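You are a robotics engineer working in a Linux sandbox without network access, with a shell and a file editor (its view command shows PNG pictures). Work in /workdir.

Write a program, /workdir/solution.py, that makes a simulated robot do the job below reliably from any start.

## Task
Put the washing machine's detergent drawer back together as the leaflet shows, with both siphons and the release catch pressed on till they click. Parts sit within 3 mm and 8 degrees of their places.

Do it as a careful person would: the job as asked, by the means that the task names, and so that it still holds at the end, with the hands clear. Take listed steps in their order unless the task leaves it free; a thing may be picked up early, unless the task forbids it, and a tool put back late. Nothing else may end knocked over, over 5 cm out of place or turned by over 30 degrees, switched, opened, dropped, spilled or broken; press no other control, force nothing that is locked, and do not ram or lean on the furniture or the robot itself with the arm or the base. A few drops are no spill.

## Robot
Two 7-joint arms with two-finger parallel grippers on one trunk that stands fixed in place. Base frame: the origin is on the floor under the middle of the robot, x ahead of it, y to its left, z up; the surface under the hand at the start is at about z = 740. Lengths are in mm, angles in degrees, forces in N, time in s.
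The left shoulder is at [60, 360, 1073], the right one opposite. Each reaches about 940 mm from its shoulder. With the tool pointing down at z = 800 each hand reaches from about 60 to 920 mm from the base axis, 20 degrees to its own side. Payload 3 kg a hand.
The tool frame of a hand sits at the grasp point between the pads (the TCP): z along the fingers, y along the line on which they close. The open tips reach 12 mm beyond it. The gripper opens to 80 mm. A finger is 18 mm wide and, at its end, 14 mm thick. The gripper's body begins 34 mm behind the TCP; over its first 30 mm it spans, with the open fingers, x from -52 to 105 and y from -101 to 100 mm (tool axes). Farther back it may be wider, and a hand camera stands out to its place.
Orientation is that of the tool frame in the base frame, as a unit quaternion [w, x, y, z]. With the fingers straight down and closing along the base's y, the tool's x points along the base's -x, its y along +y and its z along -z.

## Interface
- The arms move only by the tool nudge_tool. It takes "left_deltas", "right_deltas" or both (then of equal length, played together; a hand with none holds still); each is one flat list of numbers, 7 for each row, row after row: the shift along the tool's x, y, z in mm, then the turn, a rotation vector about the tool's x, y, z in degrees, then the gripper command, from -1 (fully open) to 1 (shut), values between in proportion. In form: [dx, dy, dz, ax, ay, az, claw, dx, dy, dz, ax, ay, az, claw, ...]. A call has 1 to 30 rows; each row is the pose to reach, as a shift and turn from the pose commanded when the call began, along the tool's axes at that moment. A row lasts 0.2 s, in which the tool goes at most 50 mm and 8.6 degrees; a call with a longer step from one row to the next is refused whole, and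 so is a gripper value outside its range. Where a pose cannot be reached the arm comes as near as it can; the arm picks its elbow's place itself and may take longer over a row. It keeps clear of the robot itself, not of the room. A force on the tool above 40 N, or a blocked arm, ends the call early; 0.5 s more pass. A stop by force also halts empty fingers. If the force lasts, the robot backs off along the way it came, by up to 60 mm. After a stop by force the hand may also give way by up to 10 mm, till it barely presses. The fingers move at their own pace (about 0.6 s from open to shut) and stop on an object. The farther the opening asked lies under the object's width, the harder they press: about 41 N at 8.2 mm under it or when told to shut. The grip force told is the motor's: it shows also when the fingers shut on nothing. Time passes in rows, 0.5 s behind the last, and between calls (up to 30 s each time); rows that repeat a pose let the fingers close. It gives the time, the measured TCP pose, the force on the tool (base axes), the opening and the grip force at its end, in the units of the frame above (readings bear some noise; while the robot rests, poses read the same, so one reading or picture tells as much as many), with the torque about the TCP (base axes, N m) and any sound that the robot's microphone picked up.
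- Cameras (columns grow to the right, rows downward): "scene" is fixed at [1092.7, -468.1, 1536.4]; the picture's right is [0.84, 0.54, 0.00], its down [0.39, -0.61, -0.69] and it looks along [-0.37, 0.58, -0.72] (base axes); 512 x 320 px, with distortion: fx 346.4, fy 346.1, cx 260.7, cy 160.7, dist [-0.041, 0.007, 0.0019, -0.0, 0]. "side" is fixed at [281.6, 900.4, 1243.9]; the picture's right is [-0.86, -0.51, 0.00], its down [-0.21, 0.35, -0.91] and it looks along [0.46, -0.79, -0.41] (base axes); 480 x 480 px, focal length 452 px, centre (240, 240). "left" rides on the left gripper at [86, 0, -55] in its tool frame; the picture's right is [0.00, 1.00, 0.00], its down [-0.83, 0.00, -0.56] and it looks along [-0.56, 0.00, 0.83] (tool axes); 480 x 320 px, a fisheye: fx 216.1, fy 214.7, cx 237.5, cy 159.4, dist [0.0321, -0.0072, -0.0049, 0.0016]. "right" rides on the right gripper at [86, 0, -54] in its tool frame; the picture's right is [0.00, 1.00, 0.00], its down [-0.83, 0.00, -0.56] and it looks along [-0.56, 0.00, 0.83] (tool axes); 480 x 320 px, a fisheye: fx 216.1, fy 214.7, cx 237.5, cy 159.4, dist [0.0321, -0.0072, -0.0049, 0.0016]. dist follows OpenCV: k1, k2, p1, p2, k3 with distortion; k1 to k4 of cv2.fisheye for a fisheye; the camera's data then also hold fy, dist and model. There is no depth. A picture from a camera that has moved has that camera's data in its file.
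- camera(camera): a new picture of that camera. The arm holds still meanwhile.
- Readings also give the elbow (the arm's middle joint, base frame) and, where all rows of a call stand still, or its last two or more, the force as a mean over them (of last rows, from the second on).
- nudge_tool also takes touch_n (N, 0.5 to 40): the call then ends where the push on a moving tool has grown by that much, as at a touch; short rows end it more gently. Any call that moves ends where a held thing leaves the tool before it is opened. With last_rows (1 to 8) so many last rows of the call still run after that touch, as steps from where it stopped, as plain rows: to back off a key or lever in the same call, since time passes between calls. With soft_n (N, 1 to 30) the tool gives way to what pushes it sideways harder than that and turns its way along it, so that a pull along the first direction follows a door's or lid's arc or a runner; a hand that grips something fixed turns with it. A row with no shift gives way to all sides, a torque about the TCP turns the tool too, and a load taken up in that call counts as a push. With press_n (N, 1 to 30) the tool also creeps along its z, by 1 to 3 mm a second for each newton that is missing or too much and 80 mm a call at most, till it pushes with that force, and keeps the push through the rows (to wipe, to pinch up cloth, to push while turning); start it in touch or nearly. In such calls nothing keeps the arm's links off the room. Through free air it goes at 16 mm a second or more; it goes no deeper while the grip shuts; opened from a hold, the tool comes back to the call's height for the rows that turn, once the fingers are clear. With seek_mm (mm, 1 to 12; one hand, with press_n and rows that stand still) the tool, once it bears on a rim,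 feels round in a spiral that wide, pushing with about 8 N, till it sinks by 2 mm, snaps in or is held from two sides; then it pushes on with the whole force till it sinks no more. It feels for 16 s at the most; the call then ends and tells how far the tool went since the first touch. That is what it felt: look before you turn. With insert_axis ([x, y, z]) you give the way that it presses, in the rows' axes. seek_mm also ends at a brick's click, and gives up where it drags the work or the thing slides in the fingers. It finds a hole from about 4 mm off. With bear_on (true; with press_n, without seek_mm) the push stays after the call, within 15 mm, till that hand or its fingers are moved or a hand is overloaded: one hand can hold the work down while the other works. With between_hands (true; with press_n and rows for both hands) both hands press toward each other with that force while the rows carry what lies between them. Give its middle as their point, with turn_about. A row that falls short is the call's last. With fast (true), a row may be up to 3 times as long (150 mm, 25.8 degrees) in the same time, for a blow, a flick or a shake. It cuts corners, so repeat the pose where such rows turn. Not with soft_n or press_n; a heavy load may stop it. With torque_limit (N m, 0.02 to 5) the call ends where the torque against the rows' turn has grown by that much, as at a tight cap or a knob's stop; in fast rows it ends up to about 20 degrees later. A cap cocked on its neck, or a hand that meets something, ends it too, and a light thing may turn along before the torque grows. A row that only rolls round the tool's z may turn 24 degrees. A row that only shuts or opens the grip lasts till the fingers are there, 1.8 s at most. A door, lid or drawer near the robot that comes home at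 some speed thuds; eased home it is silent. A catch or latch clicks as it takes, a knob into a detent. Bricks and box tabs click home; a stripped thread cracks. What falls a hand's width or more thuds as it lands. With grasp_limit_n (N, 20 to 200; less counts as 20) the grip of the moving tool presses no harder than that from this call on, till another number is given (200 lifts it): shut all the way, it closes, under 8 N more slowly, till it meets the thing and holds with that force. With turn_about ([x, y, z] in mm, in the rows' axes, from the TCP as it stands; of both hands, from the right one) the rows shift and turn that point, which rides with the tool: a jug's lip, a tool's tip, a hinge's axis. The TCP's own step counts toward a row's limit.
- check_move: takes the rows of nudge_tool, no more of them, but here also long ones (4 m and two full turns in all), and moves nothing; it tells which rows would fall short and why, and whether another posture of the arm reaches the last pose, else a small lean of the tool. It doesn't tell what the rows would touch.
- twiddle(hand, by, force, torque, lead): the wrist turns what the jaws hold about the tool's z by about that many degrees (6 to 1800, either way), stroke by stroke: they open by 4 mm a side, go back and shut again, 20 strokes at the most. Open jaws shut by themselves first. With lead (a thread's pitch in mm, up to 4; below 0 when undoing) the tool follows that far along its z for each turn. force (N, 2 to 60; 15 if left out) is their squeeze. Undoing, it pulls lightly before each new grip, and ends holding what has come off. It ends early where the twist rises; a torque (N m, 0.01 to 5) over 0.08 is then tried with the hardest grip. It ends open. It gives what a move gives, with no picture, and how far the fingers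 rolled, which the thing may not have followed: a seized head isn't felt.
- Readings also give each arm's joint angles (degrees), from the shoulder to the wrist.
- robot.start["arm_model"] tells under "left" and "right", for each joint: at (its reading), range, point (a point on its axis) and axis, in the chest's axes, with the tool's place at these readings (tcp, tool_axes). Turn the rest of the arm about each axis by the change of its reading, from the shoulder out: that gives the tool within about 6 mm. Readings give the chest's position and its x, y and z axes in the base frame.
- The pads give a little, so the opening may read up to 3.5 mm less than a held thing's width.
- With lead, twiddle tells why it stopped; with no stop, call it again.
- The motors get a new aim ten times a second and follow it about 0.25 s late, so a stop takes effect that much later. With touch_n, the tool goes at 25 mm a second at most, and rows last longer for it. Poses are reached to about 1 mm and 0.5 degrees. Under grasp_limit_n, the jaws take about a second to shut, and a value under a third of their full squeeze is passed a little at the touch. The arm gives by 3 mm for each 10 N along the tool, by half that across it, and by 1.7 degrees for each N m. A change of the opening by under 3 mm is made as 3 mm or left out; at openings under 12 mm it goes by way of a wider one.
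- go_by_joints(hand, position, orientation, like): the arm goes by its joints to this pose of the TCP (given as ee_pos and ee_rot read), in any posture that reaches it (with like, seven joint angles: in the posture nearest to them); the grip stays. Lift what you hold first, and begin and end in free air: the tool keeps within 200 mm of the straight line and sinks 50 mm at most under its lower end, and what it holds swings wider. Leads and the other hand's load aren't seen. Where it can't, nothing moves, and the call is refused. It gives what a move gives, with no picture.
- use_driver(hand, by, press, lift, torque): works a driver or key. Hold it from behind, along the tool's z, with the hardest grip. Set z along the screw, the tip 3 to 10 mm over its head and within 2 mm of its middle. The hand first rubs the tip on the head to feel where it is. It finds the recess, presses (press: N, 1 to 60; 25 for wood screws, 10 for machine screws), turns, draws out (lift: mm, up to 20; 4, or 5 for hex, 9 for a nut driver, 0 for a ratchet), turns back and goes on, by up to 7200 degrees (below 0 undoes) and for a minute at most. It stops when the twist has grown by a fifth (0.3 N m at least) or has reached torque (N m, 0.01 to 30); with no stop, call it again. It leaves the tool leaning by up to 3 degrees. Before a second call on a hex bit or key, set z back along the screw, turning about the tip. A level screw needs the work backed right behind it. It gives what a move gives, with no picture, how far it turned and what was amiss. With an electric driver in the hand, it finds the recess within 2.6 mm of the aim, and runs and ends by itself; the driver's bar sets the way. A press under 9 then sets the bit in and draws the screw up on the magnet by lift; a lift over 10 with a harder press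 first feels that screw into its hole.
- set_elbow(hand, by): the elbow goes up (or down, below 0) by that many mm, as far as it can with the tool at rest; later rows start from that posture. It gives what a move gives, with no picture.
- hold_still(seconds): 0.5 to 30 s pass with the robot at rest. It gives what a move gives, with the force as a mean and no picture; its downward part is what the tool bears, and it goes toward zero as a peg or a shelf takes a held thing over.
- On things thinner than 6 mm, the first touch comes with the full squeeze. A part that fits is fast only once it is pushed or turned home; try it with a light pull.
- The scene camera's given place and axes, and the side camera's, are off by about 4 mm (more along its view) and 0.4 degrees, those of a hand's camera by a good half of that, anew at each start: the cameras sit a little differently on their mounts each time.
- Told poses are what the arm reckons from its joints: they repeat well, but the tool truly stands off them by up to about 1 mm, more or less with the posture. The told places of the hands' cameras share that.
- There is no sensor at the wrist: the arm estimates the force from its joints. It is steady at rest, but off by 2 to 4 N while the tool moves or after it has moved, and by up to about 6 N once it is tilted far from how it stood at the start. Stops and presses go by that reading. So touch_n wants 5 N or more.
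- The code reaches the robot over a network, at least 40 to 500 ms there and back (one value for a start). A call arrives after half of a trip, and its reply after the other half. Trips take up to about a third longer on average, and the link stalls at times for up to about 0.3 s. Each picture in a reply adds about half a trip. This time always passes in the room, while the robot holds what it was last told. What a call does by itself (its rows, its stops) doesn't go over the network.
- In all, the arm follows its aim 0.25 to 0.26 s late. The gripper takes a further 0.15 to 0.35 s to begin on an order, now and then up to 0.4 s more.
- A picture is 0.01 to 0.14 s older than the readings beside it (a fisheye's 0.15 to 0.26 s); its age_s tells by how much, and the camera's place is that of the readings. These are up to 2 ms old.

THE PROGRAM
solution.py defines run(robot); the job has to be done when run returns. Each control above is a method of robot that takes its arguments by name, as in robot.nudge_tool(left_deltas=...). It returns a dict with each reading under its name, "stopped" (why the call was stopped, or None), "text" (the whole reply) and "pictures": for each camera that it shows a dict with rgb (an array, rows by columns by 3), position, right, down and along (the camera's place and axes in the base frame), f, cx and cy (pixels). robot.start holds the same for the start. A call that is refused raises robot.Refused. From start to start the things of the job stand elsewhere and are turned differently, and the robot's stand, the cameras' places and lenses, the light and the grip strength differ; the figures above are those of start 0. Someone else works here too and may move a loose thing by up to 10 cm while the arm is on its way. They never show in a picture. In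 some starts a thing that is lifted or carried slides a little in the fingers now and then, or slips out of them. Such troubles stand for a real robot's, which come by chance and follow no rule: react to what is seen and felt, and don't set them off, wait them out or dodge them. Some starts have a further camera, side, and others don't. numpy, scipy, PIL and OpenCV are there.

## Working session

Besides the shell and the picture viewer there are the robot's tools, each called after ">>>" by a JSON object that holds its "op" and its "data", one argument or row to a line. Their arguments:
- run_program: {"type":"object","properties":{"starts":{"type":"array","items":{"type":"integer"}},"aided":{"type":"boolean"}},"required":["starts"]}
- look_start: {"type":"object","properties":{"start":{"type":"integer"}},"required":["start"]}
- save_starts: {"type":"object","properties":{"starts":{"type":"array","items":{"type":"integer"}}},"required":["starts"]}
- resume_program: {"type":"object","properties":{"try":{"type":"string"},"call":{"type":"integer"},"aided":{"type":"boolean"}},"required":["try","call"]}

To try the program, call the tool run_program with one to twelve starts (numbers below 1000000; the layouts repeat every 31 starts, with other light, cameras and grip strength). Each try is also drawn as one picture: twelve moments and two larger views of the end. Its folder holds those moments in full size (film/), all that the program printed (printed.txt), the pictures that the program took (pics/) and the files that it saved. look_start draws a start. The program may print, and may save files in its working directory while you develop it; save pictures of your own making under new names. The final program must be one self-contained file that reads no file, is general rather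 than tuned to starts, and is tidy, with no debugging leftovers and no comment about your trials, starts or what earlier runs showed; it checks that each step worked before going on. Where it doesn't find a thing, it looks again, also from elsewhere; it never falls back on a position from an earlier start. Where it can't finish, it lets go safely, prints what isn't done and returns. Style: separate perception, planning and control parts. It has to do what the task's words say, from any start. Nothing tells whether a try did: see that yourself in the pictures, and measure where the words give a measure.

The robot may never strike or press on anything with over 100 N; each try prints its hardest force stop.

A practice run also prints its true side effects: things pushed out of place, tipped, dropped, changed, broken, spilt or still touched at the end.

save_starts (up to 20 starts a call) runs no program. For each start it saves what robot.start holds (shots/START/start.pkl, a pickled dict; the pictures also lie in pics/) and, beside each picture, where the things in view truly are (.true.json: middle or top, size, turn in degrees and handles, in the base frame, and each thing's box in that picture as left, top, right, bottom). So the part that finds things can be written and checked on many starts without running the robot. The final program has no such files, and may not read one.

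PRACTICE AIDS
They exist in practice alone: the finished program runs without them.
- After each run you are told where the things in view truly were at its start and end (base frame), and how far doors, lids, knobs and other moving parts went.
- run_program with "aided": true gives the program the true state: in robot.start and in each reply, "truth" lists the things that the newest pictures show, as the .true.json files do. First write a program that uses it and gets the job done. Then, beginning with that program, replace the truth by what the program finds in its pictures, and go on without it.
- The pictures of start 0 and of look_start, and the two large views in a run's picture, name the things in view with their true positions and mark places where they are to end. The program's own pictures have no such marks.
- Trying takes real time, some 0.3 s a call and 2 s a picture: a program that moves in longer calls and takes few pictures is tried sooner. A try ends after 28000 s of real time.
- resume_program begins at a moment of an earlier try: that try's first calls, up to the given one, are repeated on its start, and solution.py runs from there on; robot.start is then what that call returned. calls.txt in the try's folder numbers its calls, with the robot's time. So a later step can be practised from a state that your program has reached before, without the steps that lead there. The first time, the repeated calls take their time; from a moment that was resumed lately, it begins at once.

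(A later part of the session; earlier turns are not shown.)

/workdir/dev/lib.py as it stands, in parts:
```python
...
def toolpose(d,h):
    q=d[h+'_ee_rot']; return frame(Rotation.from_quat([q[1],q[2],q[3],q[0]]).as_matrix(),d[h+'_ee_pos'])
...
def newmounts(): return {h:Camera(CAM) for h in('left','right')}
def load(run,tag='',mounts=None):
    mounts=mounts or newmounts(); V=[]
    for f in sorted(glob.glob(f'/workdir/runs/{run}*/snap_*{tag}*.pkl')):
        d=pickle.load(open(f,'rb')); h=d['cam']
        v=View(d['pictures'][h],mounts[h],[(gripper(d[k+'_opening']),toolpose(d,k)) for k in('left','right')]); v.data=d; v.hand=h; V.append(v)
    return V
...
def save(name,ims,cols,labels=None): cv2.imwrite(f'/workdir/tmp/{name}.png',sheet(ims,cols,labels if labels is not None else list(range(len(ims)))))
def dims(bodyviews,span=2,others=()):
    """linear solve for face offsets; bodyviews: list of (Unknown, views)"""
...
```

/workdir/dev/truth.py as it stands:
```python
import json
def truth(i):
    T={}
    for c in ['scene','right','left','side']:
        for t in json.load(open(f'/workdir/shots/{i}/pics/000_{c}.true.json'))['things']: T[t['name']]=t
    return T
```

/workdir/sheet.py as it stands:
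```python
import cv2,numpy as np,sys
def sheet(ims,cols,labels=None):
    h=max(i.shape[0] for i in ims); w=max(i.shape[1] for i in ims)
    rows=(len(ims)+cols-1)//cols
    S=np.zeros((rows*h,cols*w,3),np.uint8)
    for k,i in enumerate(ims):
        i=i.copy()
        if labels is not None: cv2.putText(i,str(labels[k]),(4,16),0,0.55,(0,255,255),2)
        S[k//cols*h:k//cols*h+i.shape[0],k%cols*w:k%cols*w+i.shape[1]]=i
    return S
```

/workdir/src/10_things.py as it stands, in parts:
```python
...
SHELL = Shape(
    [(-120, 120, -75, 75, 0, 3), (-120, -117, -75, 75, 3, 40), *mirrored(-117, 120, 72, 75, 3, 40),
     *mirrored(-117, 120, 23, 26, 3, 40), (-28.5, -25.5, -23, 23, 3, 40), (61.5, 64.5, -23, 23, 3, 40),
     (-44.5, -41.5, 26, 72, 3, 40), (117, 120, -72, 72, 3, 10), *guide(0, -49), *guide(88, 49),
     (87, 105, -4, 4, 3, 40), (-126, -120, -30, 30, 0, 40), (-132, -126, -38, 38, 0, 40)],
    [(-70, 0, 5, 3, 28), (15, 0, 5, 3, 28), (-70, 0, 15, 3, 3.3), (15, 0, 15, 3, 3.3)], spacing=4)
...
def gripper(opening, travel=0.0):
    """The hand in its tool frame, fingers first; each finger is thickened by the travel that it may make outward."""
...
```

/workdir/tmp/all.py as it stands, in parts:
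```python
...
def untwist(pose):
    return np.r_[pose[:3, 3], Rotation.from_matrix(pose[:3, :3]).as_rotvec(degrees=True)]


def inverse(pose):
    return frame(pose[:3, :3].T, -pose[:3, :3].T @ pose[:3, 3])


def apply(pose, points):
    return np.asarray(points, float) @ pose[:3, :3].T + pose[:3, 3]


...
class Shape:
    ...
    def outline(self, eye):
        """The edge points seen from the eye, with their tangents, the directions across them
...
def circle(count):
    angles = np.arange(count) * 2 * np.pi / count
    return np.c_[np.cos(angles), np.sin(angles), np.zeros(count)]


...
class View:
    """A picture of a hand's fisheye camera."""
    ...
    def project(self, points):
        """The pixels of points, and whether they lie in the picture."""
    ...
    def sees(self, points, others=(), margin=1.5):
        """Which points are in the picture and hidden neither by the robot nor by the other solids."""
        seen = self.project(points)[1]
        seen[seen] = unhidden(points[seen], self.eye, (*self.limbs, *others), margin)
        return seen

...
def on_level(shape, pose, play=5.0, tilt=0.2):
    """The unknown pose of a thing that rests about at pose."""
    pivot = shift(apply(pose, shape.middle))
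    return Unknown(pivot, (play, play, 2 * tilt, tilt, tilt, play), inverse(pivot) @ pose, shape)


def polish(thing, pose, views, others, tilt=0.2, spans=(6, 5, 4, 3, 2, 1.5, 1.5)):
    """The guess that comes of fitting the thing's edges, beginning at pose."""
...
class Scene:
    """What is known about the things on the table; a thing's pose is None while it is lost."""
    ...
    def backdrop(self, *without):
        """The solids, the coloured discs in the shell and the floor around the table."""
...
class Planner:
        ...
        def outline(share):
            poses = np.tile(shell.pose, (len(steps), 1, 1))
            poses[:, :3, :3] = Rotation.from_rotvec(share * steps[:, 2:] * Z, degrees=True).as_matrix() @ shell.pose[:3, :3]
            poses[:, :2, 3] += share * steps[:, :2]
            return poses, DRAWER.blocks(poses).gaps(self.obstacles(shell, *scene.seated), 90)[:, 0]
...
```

```bash
cd /workdir && cat dev/lib.py dev/mock.py dev/t10.py; cat mk.sh; grep -v "^  \[" runs/012_start34/log.txt | cut -c1-220 | head -70
```

```text
import glob,pickle,sys,os
os.environ.setdefault('OPENBLAS_NUM_THREADS','1')
sys.path+=['/workdir','/workdir/dev']
_src=''.join(open(f).read() for f in sorted(glob.glob('/workdir/src/[0-9]*.py')))
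open('/workdir/tmp/all.py','w').write(_src)
exec(compile(_src,'/workdir/tmp/all.py','exec'))
from sheet import sheet
def toolpose(d,h):
    q=d[h+'_ee_rot']; return frame(Rotation.from_quat([q[1],q[2],q[3],q[0]]).as_matrix(),d[h+'_ee_pos'])
CAM=frame(np.array([[0,1,0],[-0.8267,0,-0.5625],[-0.5625,0,0.8267]]).T,(86,0,-54.5))
def newmounts(): return {h:Camera(CAM) for h in('left','right')}
def load(run,tag='',mounts=None):
    mounts=mounts or newmounts(); V=[]
    for f in sorted(glob.glob(f'/workdir/runs/{run}*/snap_*{tag}*.pkl')):
        d=pickle.load(open(f,'rb')); h=d['cam']
        v=View(d['pictures'][h],mounts[h],[(gripper(d[k+'_opening']),toolpose(d,k)) for k in('left','right')]); v.data=d; v.hand=h; V.append(v)
    return V
def virt(v,t,half,n,items=(),others=(),gamma=0.8,up=Z):
    t=np.asarray(t,float); c=v.pose[:3,3]; a=unit(t-c); ex=unit(np.cross(a,up)); ey=np.cross(a,ex)
    hw,hh=half if isinstance(half,tuple) else (half,half); res=2*hw/n
    u,w=np.meshgrid(np.arange(-hw,hw,res),np.arange(-hh,hh,res))
    px=v.project(t+u[...,None]*ex+w[...,None]*ey)[0].astype(np.float32)
    im=cv2.remap(v.rgb[...,::-1].copy(),px,None,cv2.INTER_CUBIC); im=(255*(im/255.)**gamma).astype(np.uint8)
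    for k,(shape,pose) in enumerate(items):
        p=apply(pose,shape.outline(apply(inverse(pose),c))[0]); p=p[v.sees(p,[*others,*(x for j,x in enumerate(items) if j!=k)])]
        q=(p-c)/((p-c)@a)[:,None]*np.linalg.norm(t-c)
        for x,y in zip((q@ex+hw)/res,(q@ey+hh)/res): cv2.circle(im,(int(round(x*4)),int(round(y*4))),4,[(0,0,255),(255,0,255),(0,255,0)][k%3],-1,cv2.LINE_AA,2)
    return im
def save(name,ims,cols,labels=None): cv2.imwrite(f'/workdir/tmp/{name}.png',sheet(ims,cols,labels if labels is not None else list(range(len(ims)))))
def dims(bodyviews,span=2,others=()):
    """linear solve for face offsets; bodyviews: list of (Unknown, views)"""
    sh=bodyviews[0][0].shape; nb=len(sh.boxes); n=6*nb+7*len(sh.cylinders)
    A=np.eye(n)/3**2; b=np.zeros(n)
    for body,views in bodyviews:
      for v in views:
        t=edge_terms(body,v,others,span)
        if t is None: continue
        off,cl,jb,_,idx=t; E=sh.edges[idx]; m=jb[:,:3]@body.tail[:3,:3]; J=np.zeros((len(off),n))
        for i,e in enumerate(E):
            o=int(e[13])
            if o<0: continue
            if o<nb:
                for nn in (e[6:9],e[9:12]):
                    ax=int(np.abs(nn).argmax()); J[i,6*o+2*ax+(nn[ax]>0)]=m[i,ax]
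            else:
                k=6*nb+7*(o-nb); J[i,k:k+2]=m[i,:2]
                if not e[6:9].any(): J[i,k+2]=np.linalg.norm(m[i])
                else:
                    J[i,k+3+(e[8]>0)]=m[i,2]; c=sh.cylinders[o-nb]; rad=unit(np.r_[e[:2]-c[:2],0])
                    J[i,k+2 if rad@e[9:12]>0 else k+5+(e[8]>0)]=m[i]@rad
        w=cl/(1+(off/(0.5*span))**2)**2; A+=(J.T*w)@J; b+=(J.T*w)@off
    x=np.linalg.solve(A,b); s=np.sqrt(np.diag(np.linalg.inv(A)))
    f=lambda v,k: f'{v+x[k]:7.1f}'+(' ' if s[k]<.3 else '~' if s[k]<1 else '?')
    for o,bx in enumerate(sh.boxes): print('box',o,*[f(bx[k],6*o+k) for k in range(6)],'  d',np.round(x[6*o:6*o+6],1))
    for o,c in enumerate(sh.cylinders): print('cyl',o,*[f(c[k],6*nb+7*o+k) for k in range(7)])
np.set_printoptions(suppress=True,precision=2,linewidth=170)
_d=open('/workdir/dev/dbg.py').read(); exec(_d[_d.index('def tpose'):])
from truth import truth
def startviews(i):
    d=pickle.load(open(f'/workdir/shots/{i}/start.pkl','rb')); m=newmounts(); V=[]
    for h in ('left','right'):
        v=View(d['pictures'][h],m[h],[(gripper(d[k+'_opening']),toolpose(d,k)) for k in('left','right')]); v.data=d; v.hand=h; V.append(v)
    return V
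exec(open('/workdir/dev/lib.py').read())
import time
NAMES={'shell':'detergent drawer shell','blue siphon':'blue siphon','green siphon':'green siphon','cover':'siphon cover','release catch':'release catch','sieve':'fluff sieve','gate':'liquid gate','basket':'tab basket','front panel':'front panel','block':'slotted block'}
class Fake:
    def __init__(s,i): s.start=pickle.load(open(f'/workdir/shots/{i}/start.pkl','rb'))
def setup(i):
    rig=Rig(Fake(i)); rig.reading=dict(rig.reading); T=truth(i); sc=Scene()
    for th in [sc.shell,sc.block,*sc.parts]:
        if NAMES[th.name] in T: _,B,tail=tpose(T[NAMES[th.name]]); th.pose=B@tail
    if sc.block.pose is None:
        a,b=sc.parts[4].pose,sc.parts[5].pose
        if a is not None and b is not None: sc.block.pose=raised(between(a,b,.5),-6)
    far=max(apply(t.pose,t.shape.corners)[:,0].max() for t in [sc.shell,*sc.parts] if t.pose is not None and abs(t.middle[1])<260)
    sc.leaflet.pose=shift(max(far+40,920),0,TABLE); sc.low,sc.high=np.array([400,-710.]),np.array([1100,710.])
    if os.path.exists(f'/workdir/tmp/room{i}.pkl'): sc.low,sc.high,sc.leaflet.pose=pickle.load(open(f'/workdir/tmp/room{i}.pkl','rb'))
    return rig,sc,Planner(rig,sc)
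def put(rig,h,P,o=None):
    q=rig.arms[h].solve(P[None])[0][0]; x,y,z,w=Rotation.from_matrix(P[:3,:3]).as_quat()
    rig.reading.update({h+'_ee_pos':P[:3,3].copy(),h+'_ee_rot':[w,x,y,z],h+'_joint angles':q})
    if o is not None: rig.reading[h+'_opening']=o
    return q
def tilt(P): return np.degrees(np.arccos(np.clip(-P[2,2],-1,1)))
def park(h): return shift(400,430*(1 if h=='left' else -1),1040)@DOWN
def go(pl,h,P,hold=None):
    path=pl.route(h,P,hold); top=max(p[2,3] for l in path for p in l); return put(pl.rig,h,P),top
def sim(i,verbose):
    rig,sc,pl=setup(i); out=[]; t0=time.time()
    for h in HANDS: put(rig,h,park(h))
    for th in [sc.shell,*sc.parts]:
        if th.pose is None: out.append(th.name+'?'); continue
        try:
          for k in range(4):
            t=time.time()
            if th is sc.shell:
                poses,c=pl.shell_places()
                if apart(poses[0],th.pose)[0]<1: out.append('stay'); break
            hold,th.pose=pl.choose_grasp(th); h=hold.hand; G=th.pose@inverse(hold.grasp); P0=th.pose
            put(rig,opposite(h),park(opposite(h)),80); rig.reading[h+'_opening']=hold.width+11
            go(pl,h,raised(G,50)); q=put(rig,h,G,hold.width)
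            pose,home=pl.choose_place(hold); S=pose@inverse(hold.grasp)
            q2,top=go(pl,h,raised(S,th.entry+14 if home else 5 if th is sc.shell else 15),hold)
            o=""; sc.put(th,rig.tool(h)@hold.grasp)
            if home:
                tools,eyes,c=pl.viewpoints(opposite(h),apply(raised(pose,th.entry+3),th.shape.corners[:8]),(200,260,340),(25,40,56))
                k=c.argmin(); o=f'obs {c[k]:.1f} {eyes[k]-pose[:3,3]}'; go(pl,opposite(h),tools[k]); go(pl,opposite(h),park(opposite(h)))
            put(rig,h,S); sc.put(th,pose)
            if home: sc.seated[th]=inverse(sc.shell.pose)@pose
            out.append(f'{th.name[:3]}{h[0].upper()}{tilt(G):.0f}/{tilt(S):.0f}'+('' if home else '~')+(f'({pose[0,3]:.0f},{pose[1,3]:.0f},{heading(pose[:3,0]):.0f} h{top-G[2,3]:.0f})' if th is sc.shell else ''))
            if verbose: print(out[-1],P0[:3,3],'->',pose[:3,3],'w',hold.width,'q',q.round(),q2.round(),'top',round(top),o,f'{time.time()-t:.1f}s')
            if home or th is sc.shell: break
        except Setback as e: out.append(f'FAIL {th.name}: {e}')
    print(i,*out,f'{time.time()-t0:.0f}s',flush=True)
if __name__=='__main__':
    for a in sys.argv[2:]: sim(int(a),sys.argv[1]=='v')
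exec(open('/workdir/dev/lib.py').read())
import time
NAMES={'shell':'detergent drawer shell','blue siphon':'blue siphon','green siphon':'green siphon','cover':'siphon cover','release catch':'release catch','sieve':'fluff sieve','gate':'liquid gate','basket':'tab basket','front panel':'front panel','block':'slotted block'}
def test(V,T,tag):
    sc=Scene(); P={p.name:p for p in sc.parts}; t0=time.time(); sc.chart(V); L=sc.leaflet.pose
    print(tag,'table',sc.low,sc.high,'leaflet',None if L is None else (L[:2,3],round(heading(L[:3,0]))),f'{time.time()-t0:.1f}')
    for th in sc.things:
        t=time.time(); LAST.clear(); ok=sc.locate(th,V); G=[(round(x.evidence),round(float(x.contrast),2),round(float(x.edges),2)) for x in LAST if x]
        if not ok: print(tag,'NONE',th.name,G); continue
        b=0
        if b<0: th.pose=th.pose@shift(0,0,29)@turn(Y,180)
        if NAMES[th.name] not in T: continue
        s,B,tail=tpose(T[NAMES[th.name]]); R=B@tail
        e=np.linalg.norm(apply(R,s.middle)-th.middle); a=min(apart(R@w,th.pose)[1] for w in th.twins) if s is not SIPHON else np.degrees(np.arccos(np.clip(R[:3,2]@th.pose[:3,2],-1,1)))
        bad=e>9 or (a>8 and not (th.reversal is not None and a>172))
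        if bad or verbose: print(tag,'BAD' if bad else '   ',f'{th.name:14s} e={e:5.1f} a={a:5.1f} bore {b:.2f} t {time.time()-t:.1f}',G)
    pickle.dump((sc.low,sc.high,sc.leaflet.pose),open(f'/workdir/tmp/room{int(tag.split("start")[1])%31}.pkl','wb'))
    print(tag,f'{time.time()-t0:.1f}s',flush=True)
if __name__=='__main__':
  verbose=sys.argv[1]=='v'
  for a in sys.argv[2:]:
    f=glob.glob(f'/workdir/runs/{a}/truth.pkl')
    test(load(a)[:8],{**truth(int(a.split('start')[1])%31),**(pickle.load(open(f[0],'rb')) if f and '011' in a else {})},a)
#!/bin/bash
cd /workdir; cat src/[0-9]*.py dev/dbg.py dev/hooks.py > solution.py; cd tmp; python -c "exec(open('../solution.py').read())" && echo built
-- locate (shell (v0 v1 v2 v3 v4 v5 v6 v7 v8 v9)) -> True (<27790 c0.88 e0.50>)  [740.9 9.2 741.3 y44.9 t0.3] err [ 0.54 -1.94  1.28] tilt 0 0.7s
-- locate (cover (v0 v1 v2 v3 v4 v5 v6 v7 v8 v9)) -> True (<4605 c0.90 e0.57>)  [827.9 290.3 740.1 y-159.3 t0.1] err [ 0.81 -1.36  0.12] tilt 0 0.8s
-- locate (block (v0 v1 v2 v3 v4 v5 v6 v7 v8 v9)) -> True (<1125 c0.49 e0.48>)  [786.7 -310.2 740.0 y105.8 t0.0] err [-0.27 -0.21  0.01] tilt 0 0.3s
-- locate (basket (v0 v1 v2 v3 v4 v5 v6 v7 v8 v9)) -> True (<742 c0.54 e0.61>)  [567.4 -270.6 740.7 y38.3 t0.1] err [ 0.45 -0.59  1.17] tilt 0 1.2s
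-- locate (gate (v0 v1 v2 v3 v4 v5 v6 v7 v8 v9)) -> True (<901 c0.94 e0.49>)  [777.4 -276.4 746.0 y106.0 t0.0] err [0.43 0.56 0.52] tilt 0 0.5s
-- locate (release catch (v0 v1 v2 v3 v4 v5 v6 v7 v8 v9)) -> True (<401 c0.70 e0.54>)  [838.7 -181.8 739.6 y12.1 t0.0] err [-0.25  0.23 -0.45] tilt 0 1.0s
-- locate (blue siphon (v0 v1 v2 v3 v4 v5 v6 v7 v8 v9)) -> True (<282 c0.70 e0.75>)  [659.3 258.1 749.9 y-177.6 t90.0] err [ 0.76 -0.66  0.9 ] tilt 90 0.4s
-- locate (green siphon (v0 v1 v2 v3 v4 v5 v6 v7 v8 v9)) -> True (<445 c0.91 e0.78>)  [666.7 -380.1 750.0 y5.1 t90.0] err [-0.83 -0.    1.02] tilt 90 0.4s
-- locate (front panel (v0 v1 v2 v3 v4 v5 v6 v7 v8 v9)) -> True (<3542 c0.73 e0.51>)  [691.2 454.6 740.3 y155.0 t0.1] err [-0.32 -1.11  0.26] tilt 0 0.8s
-- locate (sieve (v0 v1 v2 v3 v4 v5 v6 v7 v8 v9)) -> True (<526 c0.82 e0.41> <86 c0.39 e0.09> <58 c0.37 e0.14>)  [796.0 -343.6 746.0 y106.7 t0.0] err [-1.01  0.38  0.51] tilt 0 1.3s
mounts [array([ 0.34,  0.1 ,  2.51,  0.19,  0.25, -0.02]), array([ 1.34, -0.78,  2.1 , -0.03, -0.14, -0.18])] [array([0.44, 0.41, 0.38, 0.05, 0.05, 0.06]), array([0.44, 0.4 , 0.39, 0.05, 0.05, 0.06])] room [ 410. -660.] 
 cover err [-0.63 -1.24 -0.21] tilt 0
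 block err [-0.05 -0.31  0.14] tilt 0
 basket err [ 0.94 -1.01  0.82] tilt 0
 gate err [0.4  0.61 0.17] tilt 0
 release catch err [-0.39  0.08 -0.61] tilt 0
 blue siphon err [ 0.7  -0.83  0.99] tilt 90
 green siphon err [-0.36  0.27  1.25] tilt 90
 front panel err [-0.44 -0.97  0.24] tilt 0
 sieve err [-0.73  0.46  0.15] tilt 0

== advance (shell)
== pick (shell)
-- choose_grasp (shell) -> (Hold(right shell w3) [740.4 11.4 740.2 y45.2 t0.1])    1.2s
-- track (shell (v10)) -> True (<23547 c0.83 e0.41>)  [736.9 14.1 740.3 y45.3 t0.2] err [-3.39  2.94  0.28] tilt 0 0.1s
-- track (shell (v11)) -> False (<17055 c0.77 e0.25>)  [736.9 14.1 740.3 y45.3 t0.2] err [-3.39  2.94  0.28] tilt 0 0.1s
!! SETBACK the shell is not where it was
== advance (shell)
== find (shell)
-- locate (shell (v12 v13) 160) -> True (<28614 c0.86 e0.54>)  [732.6 -0.4 740.8 y42.5 t0.2] err [0.15 0.51 0.81] tilt 0 0.6s
== pick (shell)
-- choose_grasp (shell) -> (Hold(right shell w3) [732.6 -0.4 740.8 y42.5 t0.2])    1.1s
-- track (shell (v14)) -> True (<21186 c0.80 e0.33>)  [729.2 1.8 739.5 y42.6 t0.3] err [-3.22  2.84 -0.46] tilt 0 0.1s
-- track (shell (v15)) -> False (<9727 c0.62 e0.27>)  [729.2 1.8 739.5 y42.6 t0.3] err [-3.22  2.84 -0.46] tilt 0 0.1s
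!! SETBACK the shell is not where it was
== advance (shell)
== find (shell)
-- locate (shell (v16 v17) 160) -> True (<22076 c0.78 e0.65>)  [739.6 4.5 741.0 y41.2 t0.4] err [-0.02  0.69  1.04] tilt 0 0.5s
== pick (shell)
-- choose_grasp (shell) -> (Hold(right shell w3) [739.6 4.5 741.0 y41.2 t0.4])    1.1s
-- track (shell (v18)) -> True (<17003 c0.73 e0.32>)  [735.4 7.6 739.9 y41.4 t0.4] err [-4.14  3.76 -0.1 ] tilt 0 0.1s
-- track (shell (v19)) -> False (<6430 c0.54 e0.29>)  [735.4 7.6 739.9 y41.4 t0.4] err [-4.14  3.76 -0.1 ] tilt 0 0.1s
!! SETBACK the shell is not where it was
== advance (shell)
== find (shell)
-- locate (shell (v20 v21) 160) -> True (<28897 c0.87 e0.56>)  [740.6 0.5 740.8 y40.0 t0.2] err [-0.12  0.68  0.74] tilt 0 0.6s
== pick (shell)
-- choose_grasp (shell) -> (Hold(right shell w3) [740.6 0.5 740.8 y40.0 t0.2])    1.1s
-- track (shell (v22)) -> True (<12758 c0.64 e0.37>)  [737.2 2.7 740.0 y39.9 t0.2] err [-3.45  2.83 -0.01] tilt 0 0.1s
-- track (shell (v23)) -> False (<3886 c0.49 e0.27>)  [737.2 2.7 740.0 y39.9 t0.2] err [-3.45  2.83 -0.01] tilt 0 0.1s
!! SETBACK the shell is not where it was
== advance (shell)
== find (shell)
-- locate (shell (v24 v25) 160) -> True (<24898 c0.82 e0.67>)  [738.3 -4.6 740.0 y37.1 t0.1] err [0.49 0.82 0.02] tilt 0 0.6s
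== pick (shell)
-- choose_grasp (shell) -> (Hold(right shell w3) [738.3 -4.6 740.0 y37.1 t0.1])    1.2s
-- track (shell (v26)) -> True (<13554 c0.66 e0.40>)  [734.3 -2.1 740.0 y37.3 t0.0] err [-3.51  3.23 -0.01] tilt 0 0.1s
-- track (shell (v27)) -> False (<5210 c0.51 e0.27>)  [734.3 -2.1 740.0 y37.3 t0.0] err [-3.51  3.23 -0.01] tilt 0 0.1s
!! SETBACK the shell is not where it was
== advance (shell)
== find (shell)
-- locate (shell (v28 v29) 160) -> True (<21571 c0.77 e0.66>)  [743.8 -3.9 740.8 y34.0 t0.2] err [-0.23  0.85  0.8 ] tilt 0 0.6s
== pick (shell)
-- choose_grasp (shell) -> (Hold(right shell w3) [743.8 -3.9 740.8 y34.0 t0.2])    1.2s
-- track (shell (v30)) -> True (<14251 c0.67 e0.38>)  [740.1 -1.3 739.7 y34.1 t0.1] err [-3.79  3.31 -0.3 ] tilt 0 0.1s
-- track (shell (v31)) -> True (<6098 c0.53 e0.33>)  [736.1 1.0 739.4 y34.2 t0.4] err [-7.91  5.7  -0.61] tilt 0 0.1s
-- choose_place (Hold(right shell w3)) -> ([520.0 20.0 739.4 y94.2 t0.4] False)    0.5s
== put_down ([520.0 20.0 739.4 y94.2 t0.4])
-- gauge (Hold(right shell w3) (v32) False) -> True (((0.48 679 [-0.36  0.36 -0.31  0.02  0.54  0.04] [0.04 0.15 0.06 0.05 0.07 0.05])))  [525.1 19.9 745.0 y94.0 t0.8] err [-3.78 -2.07  0.04] tilt 0 0.7s
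-- track (shell (v33)) -> True (<6571 c0.53 e0.36>)  [520.8 22.0 739.6 y93.8 t1.0] err [-3.14  0.01 -0.37] tilt 0 0.1s
```

```bash
cd /workdir && grep -v "^  \[" runs/012_start34/log.txt | cut -c1-200 | sed -n 71,110p; ls runs/012_start34 | head -30; cat >> dev/lib.py <<'E'
class FakeRobot:
    def __init__(s,i): s.start=pickle.load(open(f'/workdir/shots/{i%31}/start.pkl','rb'))
def snap(run,n,cams):
    d=pickle.load(open(glob.glob(f'/workdir/runs/{run}/snap_{n:03d}_*.pkl')[0],'rb')); h=d['cam']
    v=View(d['pictures'][h],cams[h],[(gripper(d[k+'_opening']),toolpose(d,k)) for k in('left','right')]); v.data=d; v.hand=h; v.n=n; return v
def state(run,n):
    """scene and cameras as they were at the last advance before snap n"""
    call=pickle.load(open(glob.glob(f'/workdir/runs/{run}/snap_{n:03d}_*.pkl')[0],'rb'))['call']
    fs=sorted(glob.glob(f'/workdir/runs/{run}/state_*.pkl')); f=[x for x in fs if int(x[-8:-4])<call][-1]
    s=pickle.load(open(f,'rb')); sc=Scene(); cams=newmounts()
    for t in [*sc.things,sc.leaflet]: t.pose=s['poses'][t.name]
    for t in sc.things: t.facing=s['facing'][t.name]
    sc.by={t.name:t for t in sc.things}; sc.seated={sc.by[k]:v for k,v in s['seated'].items()}; sc.low,sc.high=s['low'],s['high']
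    for h in cams: cams[h].mount.delta=s['mounts'][h]; cams[h].table_tints=list(s['tints'][h])
    sc.hold=s['hold']
    return sc,cams
def over(v,items,others=(),k=2):
    im=cv2.resize(v.rgb[...,::-1],None,fx=k,fy=k,interpolation=cv2.INTER_CUBIC)
    for j,(shape,pose) in enumerate(items):
        p=apply(pose,shape.outline(apply(inverse(pose),v.eye))[0]); p=p[v.sees(p,others)]
        for x,y in (v.project(p)[0]+.5)*k-.5: cv2.circle(im,(int(round(x*4)),int(round(y*4))),4,[(0,0,255),(0,255,0),(255,0,255)][j%3],-1,cv2.LINE_AA,2)
    return im
E
cat > dev/t14.py <<'E'
exec(open('/workdir/dev/lib.py').read())
run='012_start34'; sc,cams=state(run,10); ims=[]
for n in (10,11):
    v=snap(run,n,cams); ims.append(over(v,[(SHELL,sc.shell.pose)]))
    g=polish(sc.shell,sc.shell.pose,[v],sc.backdrop(sc.shell)); print(g.edges,g.contrast,untwist(inverse(sc.shell.pose)@g.pose))
save('a',ims,1)
E
python dev/t14.py
```

```text
== advance (blue siphon)
== inspect (blue siphon)
-- track (blue siphon (v34)) -> True (<119 c0.49 e0.59>) ((-1 0.83 155 0.46)) [687.5 262.1 749.8 y-172.5 t90.0] err [0.09 0.55 0.8 ] tilt 90 0.1s
== pick (blue siphon)
-- choose_grasp (blue siphon) -> (Hold(left blue siphon w19) [687.5 262.1 749.8 y7.5 t90.0])    4.8s
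-- track (blue siphon (v35)) -> True (<177 c0.51 e0.42>) ((-1 0.87 118 0.10)) [692.6 259.7 750.0 y6.6 t90.1] err [ 5.19 -1.53  1.02] tilt 90 0.1s
-- track (blue siphon (v36)) -> False (<0 c0.00 e0.11>)  [692.6 259.7 750.0 y6.6 t90.1] err [ 5.19 -1.53  1.02] tilt 90 0.1s
!! SETBACK the blue siphon is not where it was
== advance (blue siphon)
== find (blue siphon)
-- locate (blue siphon (v37 v38) 160) -> True (<264 c0.66 e0.61>)  [687.8 261.0 749.6 y-177.6 t90.0] err [ 0.31 -0.23  0.6 ] tilt 90 0.4s
== inspect (blue siphon)
-- track (blue siphon (v39)) -> True (<182 c0.55 e0.75>) ((1 0.83 157 0.52)) [685.5 261.5 749.4 y-173.0 t90.0] err [-1.97  0.12  0.44] tilt 90 0.1s
== pick (blue siphon)
-- choose_grasp (blue siphon) -> (Hold(left blue siphon w19) [685.5 261.5 749.4 y-173.0 t90.0])    4.9s
-- track (blue siphon (v40)) -> True (<309 c0.59 e0.47>) ((-1 0.87 118 0.06)) [691.3 260.1 749.4 y-172.6 t90.0] err [ 3.84 -1.36  0.45] tilt 90 0.1s
-- track (blue siphon (v41)) -> False (<0 c0.00 e0.11>)  [691.3 260.1 749.4 y-172.6 t90.0] err [ 3.84 -1.36  0.45] tilt 90 0.1s
!! SETBACK the blue siphon is not where it was
== advance (blue siphon)
== find (blue siphon)
-- locate (blue siphon (v42 v43) 160) -> True (<266 c0.66 e0.58>)  [687.3 260.7 749.5 y-177.7 t90.0] err [-0.13 -0.46  0.53] tilt 90 0.4s
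== inspect (blue siphon)
-- track (blue siphon (v44)) -> True (<126 c0.50 e0.74>) ((1 0.83 156 0.51)) [686.2 261.5 749.3 y-174.1 t90.0] err [-1.23  0.1   0.29] tilt 90 0.1s
== pick (blue siphon)
-- choose_grasp (blue siphon) -> (Hold(left blue siphon w19) [686.2 261.5 749.3 y-174.1 t90.0])    5.2s
-- track (blue siphon (v45)) -> True (<241 c0.55 e0.47>) ((-1 0.88 118 0.12)) [691.7 260.5 749.3 y-174.9 t90.0] err [ 4.25 -0.73  0.3 ] tilt 90 0.1s
-- track (blue siphon (v46)) -> False (<0 c0.00 e0.11>)  [691.7 260.5 749.3 y-174.9 t90.0] err [ 4.25 -0.73  0.3 ] tilt 90 0.1s
!! SETBACK the blue siphon is not where it was
== advance (blue siphon)
== find (blue siphon)
-- locate (blue siphon (v47 v48) 160) -> True (<244 c0.64 e0.58>)  [687.5 261.1 749.4 y-177.6 t90.0] err [ 0.07 -0.09  0.39] tilt 90 0.4s
== inspect (blue siphon)
-- track (blue siphon (v49)) -> True (<168 c0.53 e0.73>) ((1 0.83 156 0.53)) [685.7 261.5 749.2 y-172.3 t89.9] err [-1.75  0.09  0.24] tilt 90 0.1s
== pick (blue siphon)
-- choose_grasp (blue siphon) -> (Hold(left blue siphon w19) [685.7 261.5 749.2 y-172.3 t89.9])    5.5s
-- track (blue siphon (v50)) -> True (<182 c0.51 e0.45>) ((-1 0.88 119 0.12)) [692.3 261.5 749.2 y-173.8 t89.9] err [4.85 0.39 0.26] tilt 90 0.1s
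-- track (blue siphon (v51)) -> False (<0 c0.00 e0.10>)  [692.3 261.5 749.2 y-173.8 t89.9] err [4.85 0.39 0.26] tilt 90 0.1s
!! SETBACK the blue siphon is not where it was
== advance (blue siphon)
== find (blue siphon)
calls.txt
film
film.png
log.txt
pics
printed.txt
snap_000_.pkl
snap_001_.pkl
snap_002_.pkl
snap_003_.pkl
snap_004_.pkl
snap_005_.pkl
snap_006_.pkl
snap_007_.pkl
snap_008_.pkl
snap_009_.pkl
snap_010_.pkl
snap_011_.pkl
snap_012_.pkl
snap_013_.pkl
snap_014_.pkl
snap_015_.pkl
snap_016_.pkl
snap_017_.pkl
snap_018_.pkl
snap_019_.pkl
snap_020_.pkl
snap_021_.pkl
snap_022_.pkl
snap_023_.pkl
0.6150820945174837 0.8157218510293784 [-0.13  1.34  0.41 -0.25 -0.08 -0.04]
0.5675909223958117 0.7450066608156971 [ 0.21  1.55  0.24 -0.13 -0.01  0.06]
```

View /workdir/tmp/a.png

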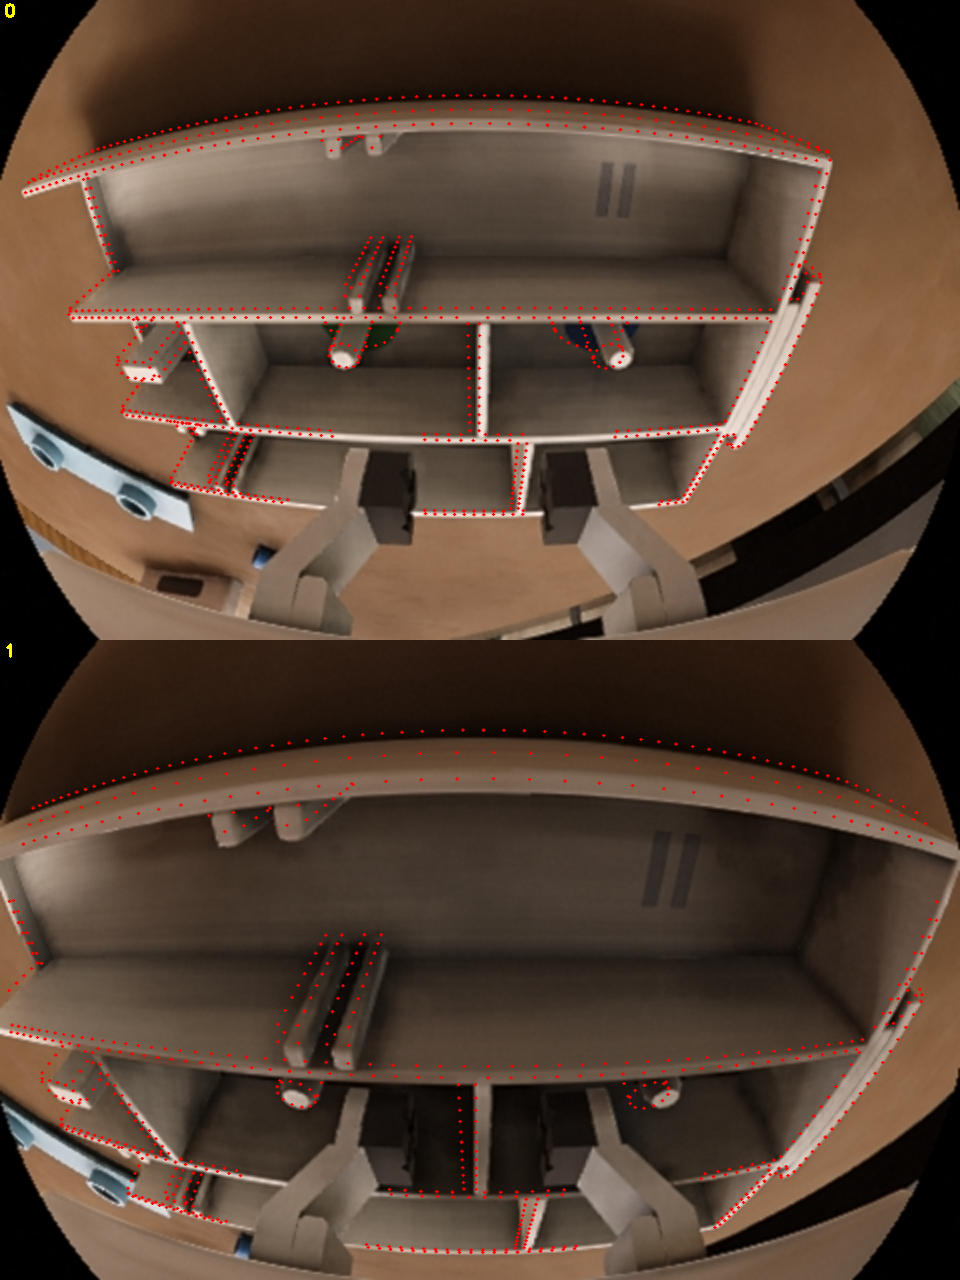

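```bash
cd /workdir && cat > dev/t14.py <<'E'
exec(open('/workdir/dev/lib.py').read())
run='012_start34'; sc,cams=state(run,10); ims=[]; BV=[]
for n in (10,11):
    v=snap(run,n,cams)
    g=polish(sc.shell,sc.shell.pose,[v],sc.backdrop(sc.shell)); print(g.edges,g.contrast,untwist(inverse(sc.shell.pose)@g.pose))
    ims.append(over(v,[(SHELL,g.pose)],k=3)[250:850,250:1300])
    BV.append((on_level(SHELL,g.pose),[v]))
dims(BV,span=4)
save('a',ims,1)
E
python dev/t14.py
```

```text
0.6150820945174837 0.8157218510293784 [-0.13  1.34  0.41 -0.25 -0.08 -0.04]
0.5675909223958117 0.7450066608156971 [ 0.21  1.55  0.24 -0.13 -0.01  0.06]
box 0  -120.0?   119.8?   -75.0     75.0?    -0.6?     3.0?   d [ 0.  -0.2  0.   0.  -0.6  0. ]
box 1  -120.2~  -117.0~   -74.9     74.7?     3.0?    40.4    d [-0.2 -0.   0.1 -0.3  0.   0.4]
box 2  -117.0?   119.2~    72.2~    76.2~     3.0?    39.8~   d [ 0.  -0.8  0.2  1.2  0.  -0.2]
box 3  -117.0?   120.4?   -74.7    -71.9      3.0?    39.4?   d [ 0.   0.4  0.3  0.1  0.  -0.6]
box 4  -117.0?   118.8~    22.6~    25.9~     3.0?    40.1    d [ 0.  -1.2 -0.4 -0.1  0.   0.1]
box 5  -117.0?   118.9~   -26.0    -23.1      3.0?    40.0    d [ 0.  -1.1  0.  -0.1  0.   0. ]
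box 6   -28.2    -26.2~   -23.0?    23.0?     3.0?    39.0?   d [ 0.3 -0.7  0.   0.   0.  -1. ]
box 7    62.6~    62.7~   -23.0?    23.0?     3.0?    39.6~   d [ 1.1 -1.8  0.   0.   0.  -0.4]
box 8   -43.6~   -41.0~    26.0?    72.0?     3.0?    42.4?   d [0.9 0.5 0.  0.  0.  2.4]
box 9   117.9?   119.3?   -72.0?    72.0?     3.0?    10.4~   d [ 0.9 -0.7  0.   0.   0.   0.4]
box 10    -6.7~    -3.1~   -72.0?   -66.4~     3.0?    37.0?   d [ 0.1 -0.4  0.   0.6  0.  -1. ]
box 11    -7.0~    -2.9~   -30.2?   -26.0?     3.0?    37.8?   d [-0.2 -0.2  0.8  0.   0.  -0.2]
box 12     2.7~     5.8~   -72.0?   -66.9~     3.0?    38.3?   d [-0.1 -0.9  0.   0.1  0.   0.3]
box 13     2.5~     6.2~   -30.9?   -26.0?     3.0?    37.9?   d [-0.2 -0.6  0.1  0.   0.  -0.1]
box 14    82.1?    84.9?    26.0?    32.3?     3.0?    37.5?   d [ 0.8 -0.4  0.   1.3  0.  -0.5]
box 15    81.5?    87.0?    67.4?    72.0?     3.0?    38.9?   d [0.3 1.7 0.4 0.  0.  0.9]
box 16    90.9?    94.0?    26.0?    32.0?     3.0?    38.7?   d [ 0.1 -0.8  0.   1.   0.   0.7]
box 17    90.5?    94.3?    67.2?    72.0?     3.0?    38.5?   d [-0.3 -0.5  0.2  0.   0.   0.5]
box 18    85.2?   104.3?    -3.8~     3.9~     3.0?    39.9~   d [-1.8 -0.7  0.2 -0.1  0.  -0.1]
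box 19  -126.0?  -120.0?   -29.9~    29.1?     0.0?    39.9~   d [ 0.   0.   0.1 -0.9  0.  -0.1]
box 20  -131.6~  -126.0~   -37.7~    37.3~     0.0?    40.2~   d [ 0.4  0.   0.3 -0.7  0.   0.2]
cyl 0   -70.1~    -0.3?     5.1~     3.0?    28.4?     0.0?     0.0?
cyl 1    15.7~     0.8?     4.7      3.0?    27.0?     0.0?     0.0?
cyl 2   -69.6?     0.3?    14.2?     3.0?     3.2?     0.0?     0.0?
cyl 3    15.3?     0.8?    14.2?     3.0?     4.0?     0.0?     0.0?
```

View /workdir/tmp/a.png

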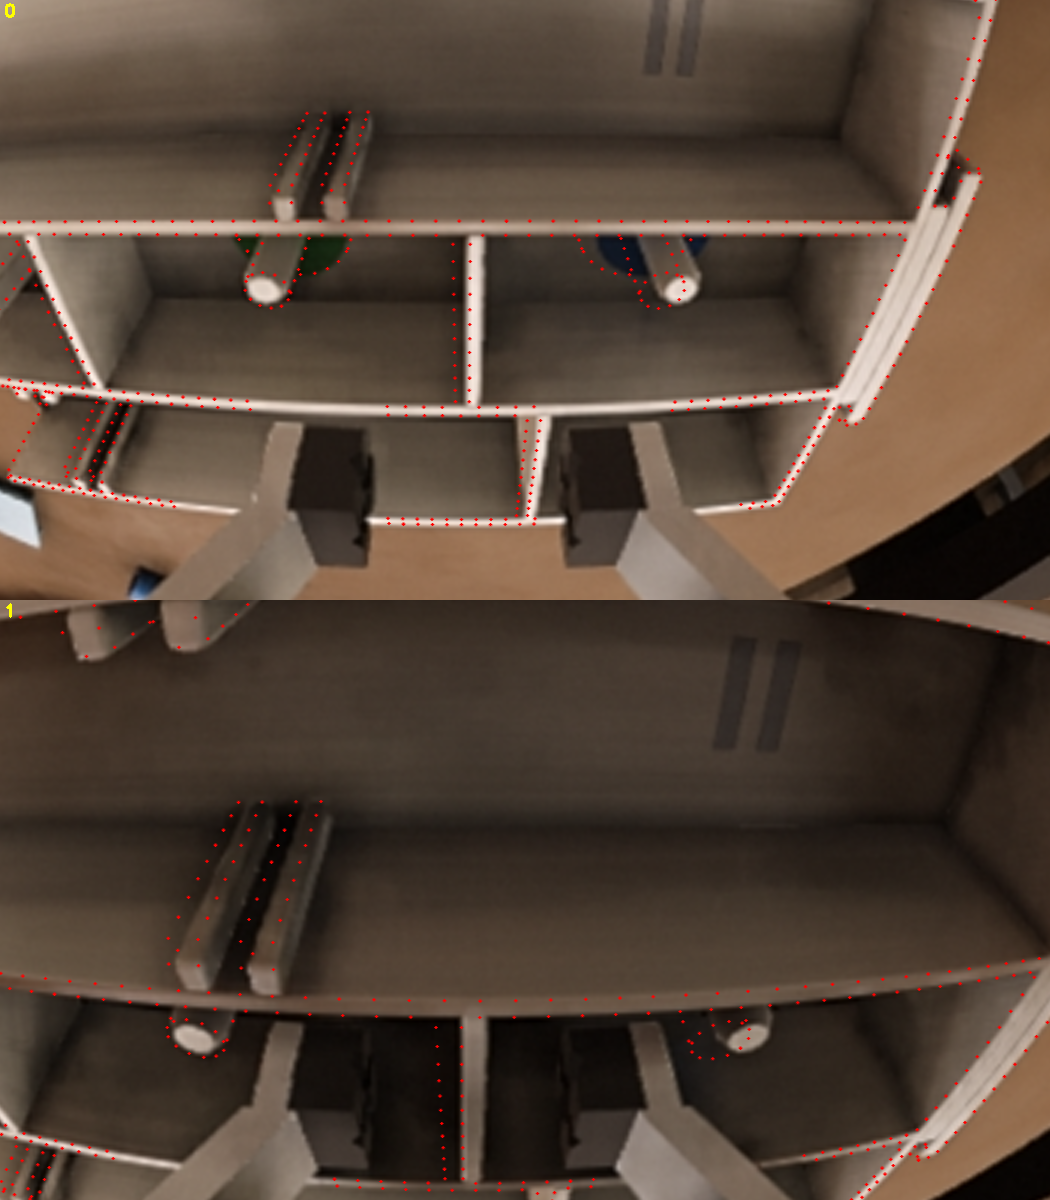

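```bash
cd /workdir && cat dev/truth.py; python - <<'E'
import sys; sys.path.append('dev')
from truth import truth
import json
T=truth(3)
for k,v in T.items(): print(k,v)
print()
for i in range(31):
    T=truth(i); print(i,[(k[:6],v['size']) for k,v in T.items() if k in('siphon cover','detergent drawer shell','tab basket','front panel')])
E
```

```text
import json
def truth(i):
    T={}
    for c in ['scene','right','left','side']:
        for t in json.load(open(f'/workdir/shots/{i}/pics/000_{c}.true.json'))['things']: T[t['name']]=t
    return T
detergent drawer shell {'name': 'detergent drawer shell', 'centre': [736.0, 7.0, 760.0], 'size': [252.0, 150.0, 40.0], 'yaw': 45.0, 'tilt': 0, 'foot_top_z': [740.0, 780.0], 'box': [210, 239, 335, 289]}
liquid gate {'name': 'liquid gate', 'centre': [777.0, -277.0, 774.0], 'size': [12.0, 45.0, 57.0], 'yaw': -74.0, 'tilt': 0, 'foot_top_z': [746.0, 803.0], 'box': [309, 209, 326, 227]}
fluff sieve {'name': 'fluff sieve', 'centre': [797.0, -344.0, 774.0], 'size': [12.0, 45.0, 57.0], 'yaw': -74.0, 'tilt': 0, 'foot_top_z': [746.0, 803.0], 'box': [315, 203, 331, 220]}
tab basket {'name': 'tab basket', 'centre': [567.0, -270.0, 767.0], 'size': [69.0, 44.0, 55.0], 'yaw': -141.0, 'tilt': 0, 'foot_top_z': [740.0, 795.0], 'box': [377, 227, 413, 253]}
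siphon cover {'name': 'siphon cover', 'centre': [828.0, 292.0, 750.0], 'size': [177.0, 52.0, 20.0], 'yaw': 21.0, 'tilt': 0, 'foot_top_z': [740.0, 760.0], 'box': [94, 291, 196, 319]}
front panel {'name': 'front panel', 'centre': [693.0, 455.0, 773.0], 'size': [30.0, 170.0, 66.0], 'yaw': 155.0, 'tilt': 0, 'foot_top_z': [740.0, 806.0], 'box': [59, 318, 183, 393]}
blue siphon {'name': 'blue siphon', 'centre': [673.0, 260.0, 749.0], 'size': [19.0, 19.0, 29.0], 'yaw': 6.0, 'tilt': 90, 'foot_top_z': [740.0, 759.0], 'box': [213, 313, 233, 328]}
green siphon {'name': 'green siphon', 'centre': [682.0, -379.0, 749.0], 'size': [19.0, 19.0, 29.0], 'yaw': 4.0, 'tilt': 90, 'foot_top_z': [740.0, 759.0], 'box': [360, 222, 373, 231]}
release catch {'name': 'release catch', 'centre': [839.0, -182.0, 751.0], 'size': [38.0, 26.0, 22.0], 'yaw': 12.0, 'tilt': 0, 'foot_top_z': [740.0, 762.0], 'box': [270, 228, 286, 240]}
slotted block {'name': 'slotted block', 'centre': [787.0, -310.0, 750.0], 'size': [120.0, 60.0, 20.0], 'yaw': -74.0, 'tilt': 0, 'foot_top_z': [740.0, 760.0], 'box': [303, 218, 334, 237]}

0 [('deterg', [252.0, 150.0, 40.0]), ('tab ba', [69.0, 44.0, 55.0]), ('siphon', [177.0, 52.0, 20.0]), ('front ', [30.0, 170.0, 66.0])]
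1 [('deterg', [252.0, 150.0, 40.0]), ('tab ba', [69.0, 44.0, 55.0]), ('siphon', [177.0, 52.0, 20.0]), ('front ', [30.0, 170.0, 66.0])]
2 [('deterg', [252.0, 150.0, 40.0]), ('tab ba', [69.0, 44.0, 55.0]), ('siphon', [177.0, 52.0, 20.0]), ('front ', [30.0, 170.0, 66.0])]
3 [('deterg', [252.0, 150.0, 40.0]), ('tab ba', [69.0, 44.0, 55.0]), ('siphon', [177.0, 52.0, 20.0]), ('front ', [30.0, 170.0, 66.0])]
4 [('deterg', [252.0, 150.0, 40.0]), ('tab ba', [69.0, 44.0, 55.0]), ('siphon', [177.0, 52.0, 20.0]), ('front ', [30.0, 170.0, 66.0])]
5 [('deterg', [252.0, 150.0, 40.0]), ('tab ba', [69.0, 44.0, 55.0]), ('siphon', [177.0, 52.0, 20.0]), ('front ', [30.0, 170.0, 66.0])]
6 [('deterg', [252.0, 150.0, 40.0]), ('tab ba', [69.0, 44.0, 55.0]), ('siphon', [177.0, 52.0, 20.0]), ('front ', [30.0, 170.0, 66.0])]
7 [('deterg', [252.0, 150.0, 40.0]), ('tab ba', [69.0, 44.0, 55.0]), ('siphon', [177.0, 52.0, 20.0]), ('front ', [30.0, 170.0, 66.0])]
8 [('deterg', [252.0, 150.0, 40.0]), ('tab ba', [69.0, 44.0, 55.0]), ('siphon', [177.0, 52.0, 20.0]), ('front ', [30.0, 170.0, 66.0])]
9 [('deterg', [252.0, 150.0, 40.0]), ('tab ba', [69.0, 44.0, 55.0]), ('siphon', [177.0, 52.0, 20.0]), ('front ', [30.0, 170.0, 66.0])]
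10 [('deterg', [252.0, 150.0, 40.0]), ('tab ba', [69.0, 44.0, 55.0]), ('siphon', [177.0, 52.0, 20.0]), ('front ', [30.0, 170.0, 66.0])]
11 [('deterg', [252.0, 150.0, 40.0]), ('tab ba', [69.0, 44.0, 55.0]), ('siphon', [177.0, 52.0, 20.0]), ('front ', [30.0, 170.0, 66.0])]
12 [('deterg', [252.0, 150.0, 40.0]), ('tab ba', [69.0, 44.0, 55.0]), ('siphon', [177.0, 52.0, 20.0]), ('front ', [30.0, 170.0, 66.0])]
13 [('deterg', [252.0, 150.0, 40.0]), ('tab ba', [69.0, 44.0, 55.0]), ('siphon', [177.0, 52.0, 20.0]), ('front ', [30.0, 170.0, 66.0])]
14 [('deterg', [252.0, 150.0, 40.0]), ('tab ba', [69.0, 44.0, 55.0]), ('siphon', [177.0, 52.0, 20.0]), ('front ', [30.0, 170.0, 66.0])]
15 [('deterg', [252.0, 150.0, 40.0]), ('tab ba', [69.0, 44.0, 55.0]), ('siphon', [177.0, 52.0, 20.0]), ('front ', [30.0, 170.0, 66.0])]
16 [('deterg', [252.0, 150.0, 40.0]), ('tab ba', [69.0, 44.0, 55.0]), ('siphon', [177.0, 52.0, 20.0]), ('front ', [30.0, 170.0, 66.0])]
17 [('deterg', [252.0, 150.0, 40.0]), ('tab ba', [69.0, 44.0, 55.0]), ('siphon', [177.0, 52.0, 20.0]), ('front ', [30.0, 170.0, 66.0])]
18 [('deterg', [252.0, 150.0, 40.0]), ('tab ba', [69.0, 44.0, 55.0]), ('siphon', [177.0, 52.0, 20.0]), ('front ', [30.0, 170.0, 66.0])]
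19 [('deterg', [252.0, 150.0, 40.0]), ('tab ba', [69.0, 44.0, 55.0]), ('siphon', [177.0, 52.0, 20.0]), ('front ', [30.0, 170.0, 66.0])]
20 [('deterg', [252.0, 150.0, 40.0]), ('tab ba', [69.0, 44.0, 55.0]), ('siphon', [177.0, 52.0, 20.0]), ('front ', [30.0, 170.0, 66.0])]
21 [('deterg', [252.0, 150.0, 40.0]), ('tab ba', [69.0, 44.0, 55.0]), ('siphon', [177.0, 52.0, 20.0]), ('front ', [30.0, 170.0, 66.0])]
22 [('deterg', [252.0, 150.0, 40.0]), ('tab ba', [69.0, 44.0, 55.0]), ('siphon', [177.0, 52.0, 20.0]), ('front ', [30.0, 170.0, 66.0])]
23 [('deterg', [252.0, 150.0, 40.0]), ('tab ba', [69.0, 44.0, 55.0]), ('siphon', [177.0, 52.0, 20.0]), ('front ', [30.0, 170.0, 66.0])]
24 [('deterg', [252.0, 150.0, 40.0]), ('tab ba', [69.0, 44.0, 55.0]), ('siphon', [177.0, 52.0, 20.0]), ('front ', [30.0, 170.0, 66.0])]
25 [('deterg', [252.0, 150.0, 40.0]), ('tab ba', [69.0, 44.0, 55.0]), ('siphon', [177.0, 52.0, 20.0]), ('front ', [30.0, 170.0, 66.0])]
26 [('deterg', [252.0, 150.0, 40.0]), ('tab ba', [69.0, 44.0, 55.0]), ('siphon', [177.0, 52.0, 20.0]), ('front ', [30.0, 170.0, 66.0])]
27 [('deterg', [252.0, 150.0, 40.0]), ('tab ba', [69.0, 44.0, 55.0]), ('siphon', [177.0, 52.0, 20.0]), ('front ', [30.0, 170.0, 66.0])]
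28 [('deterg', [252.0, 150.0, 40.0]), ('tab ba', [69.0, 44.0, 55.0]), ('siphon', [177.0, 52.0, 20.0]), ('front ', [30.0, 170.0, 66.0])]
29 [('deterg', [252.0, 150.0, 40.0]), ('tab ba', [69.0, 44.0, 55.0]), ('siphon', [177.0, 52.0, 20.0]), ('front ', [30.0, 170.0, 66.0])]
30 [('deterg', [252.0, 150.0, 40.0]), ('tab ba', [69.0, 44.0, 55.0]), ('siphon', [177.0, 52.0, 20.0]), ('front ', [30.0, 170.0, 66.0])]
```

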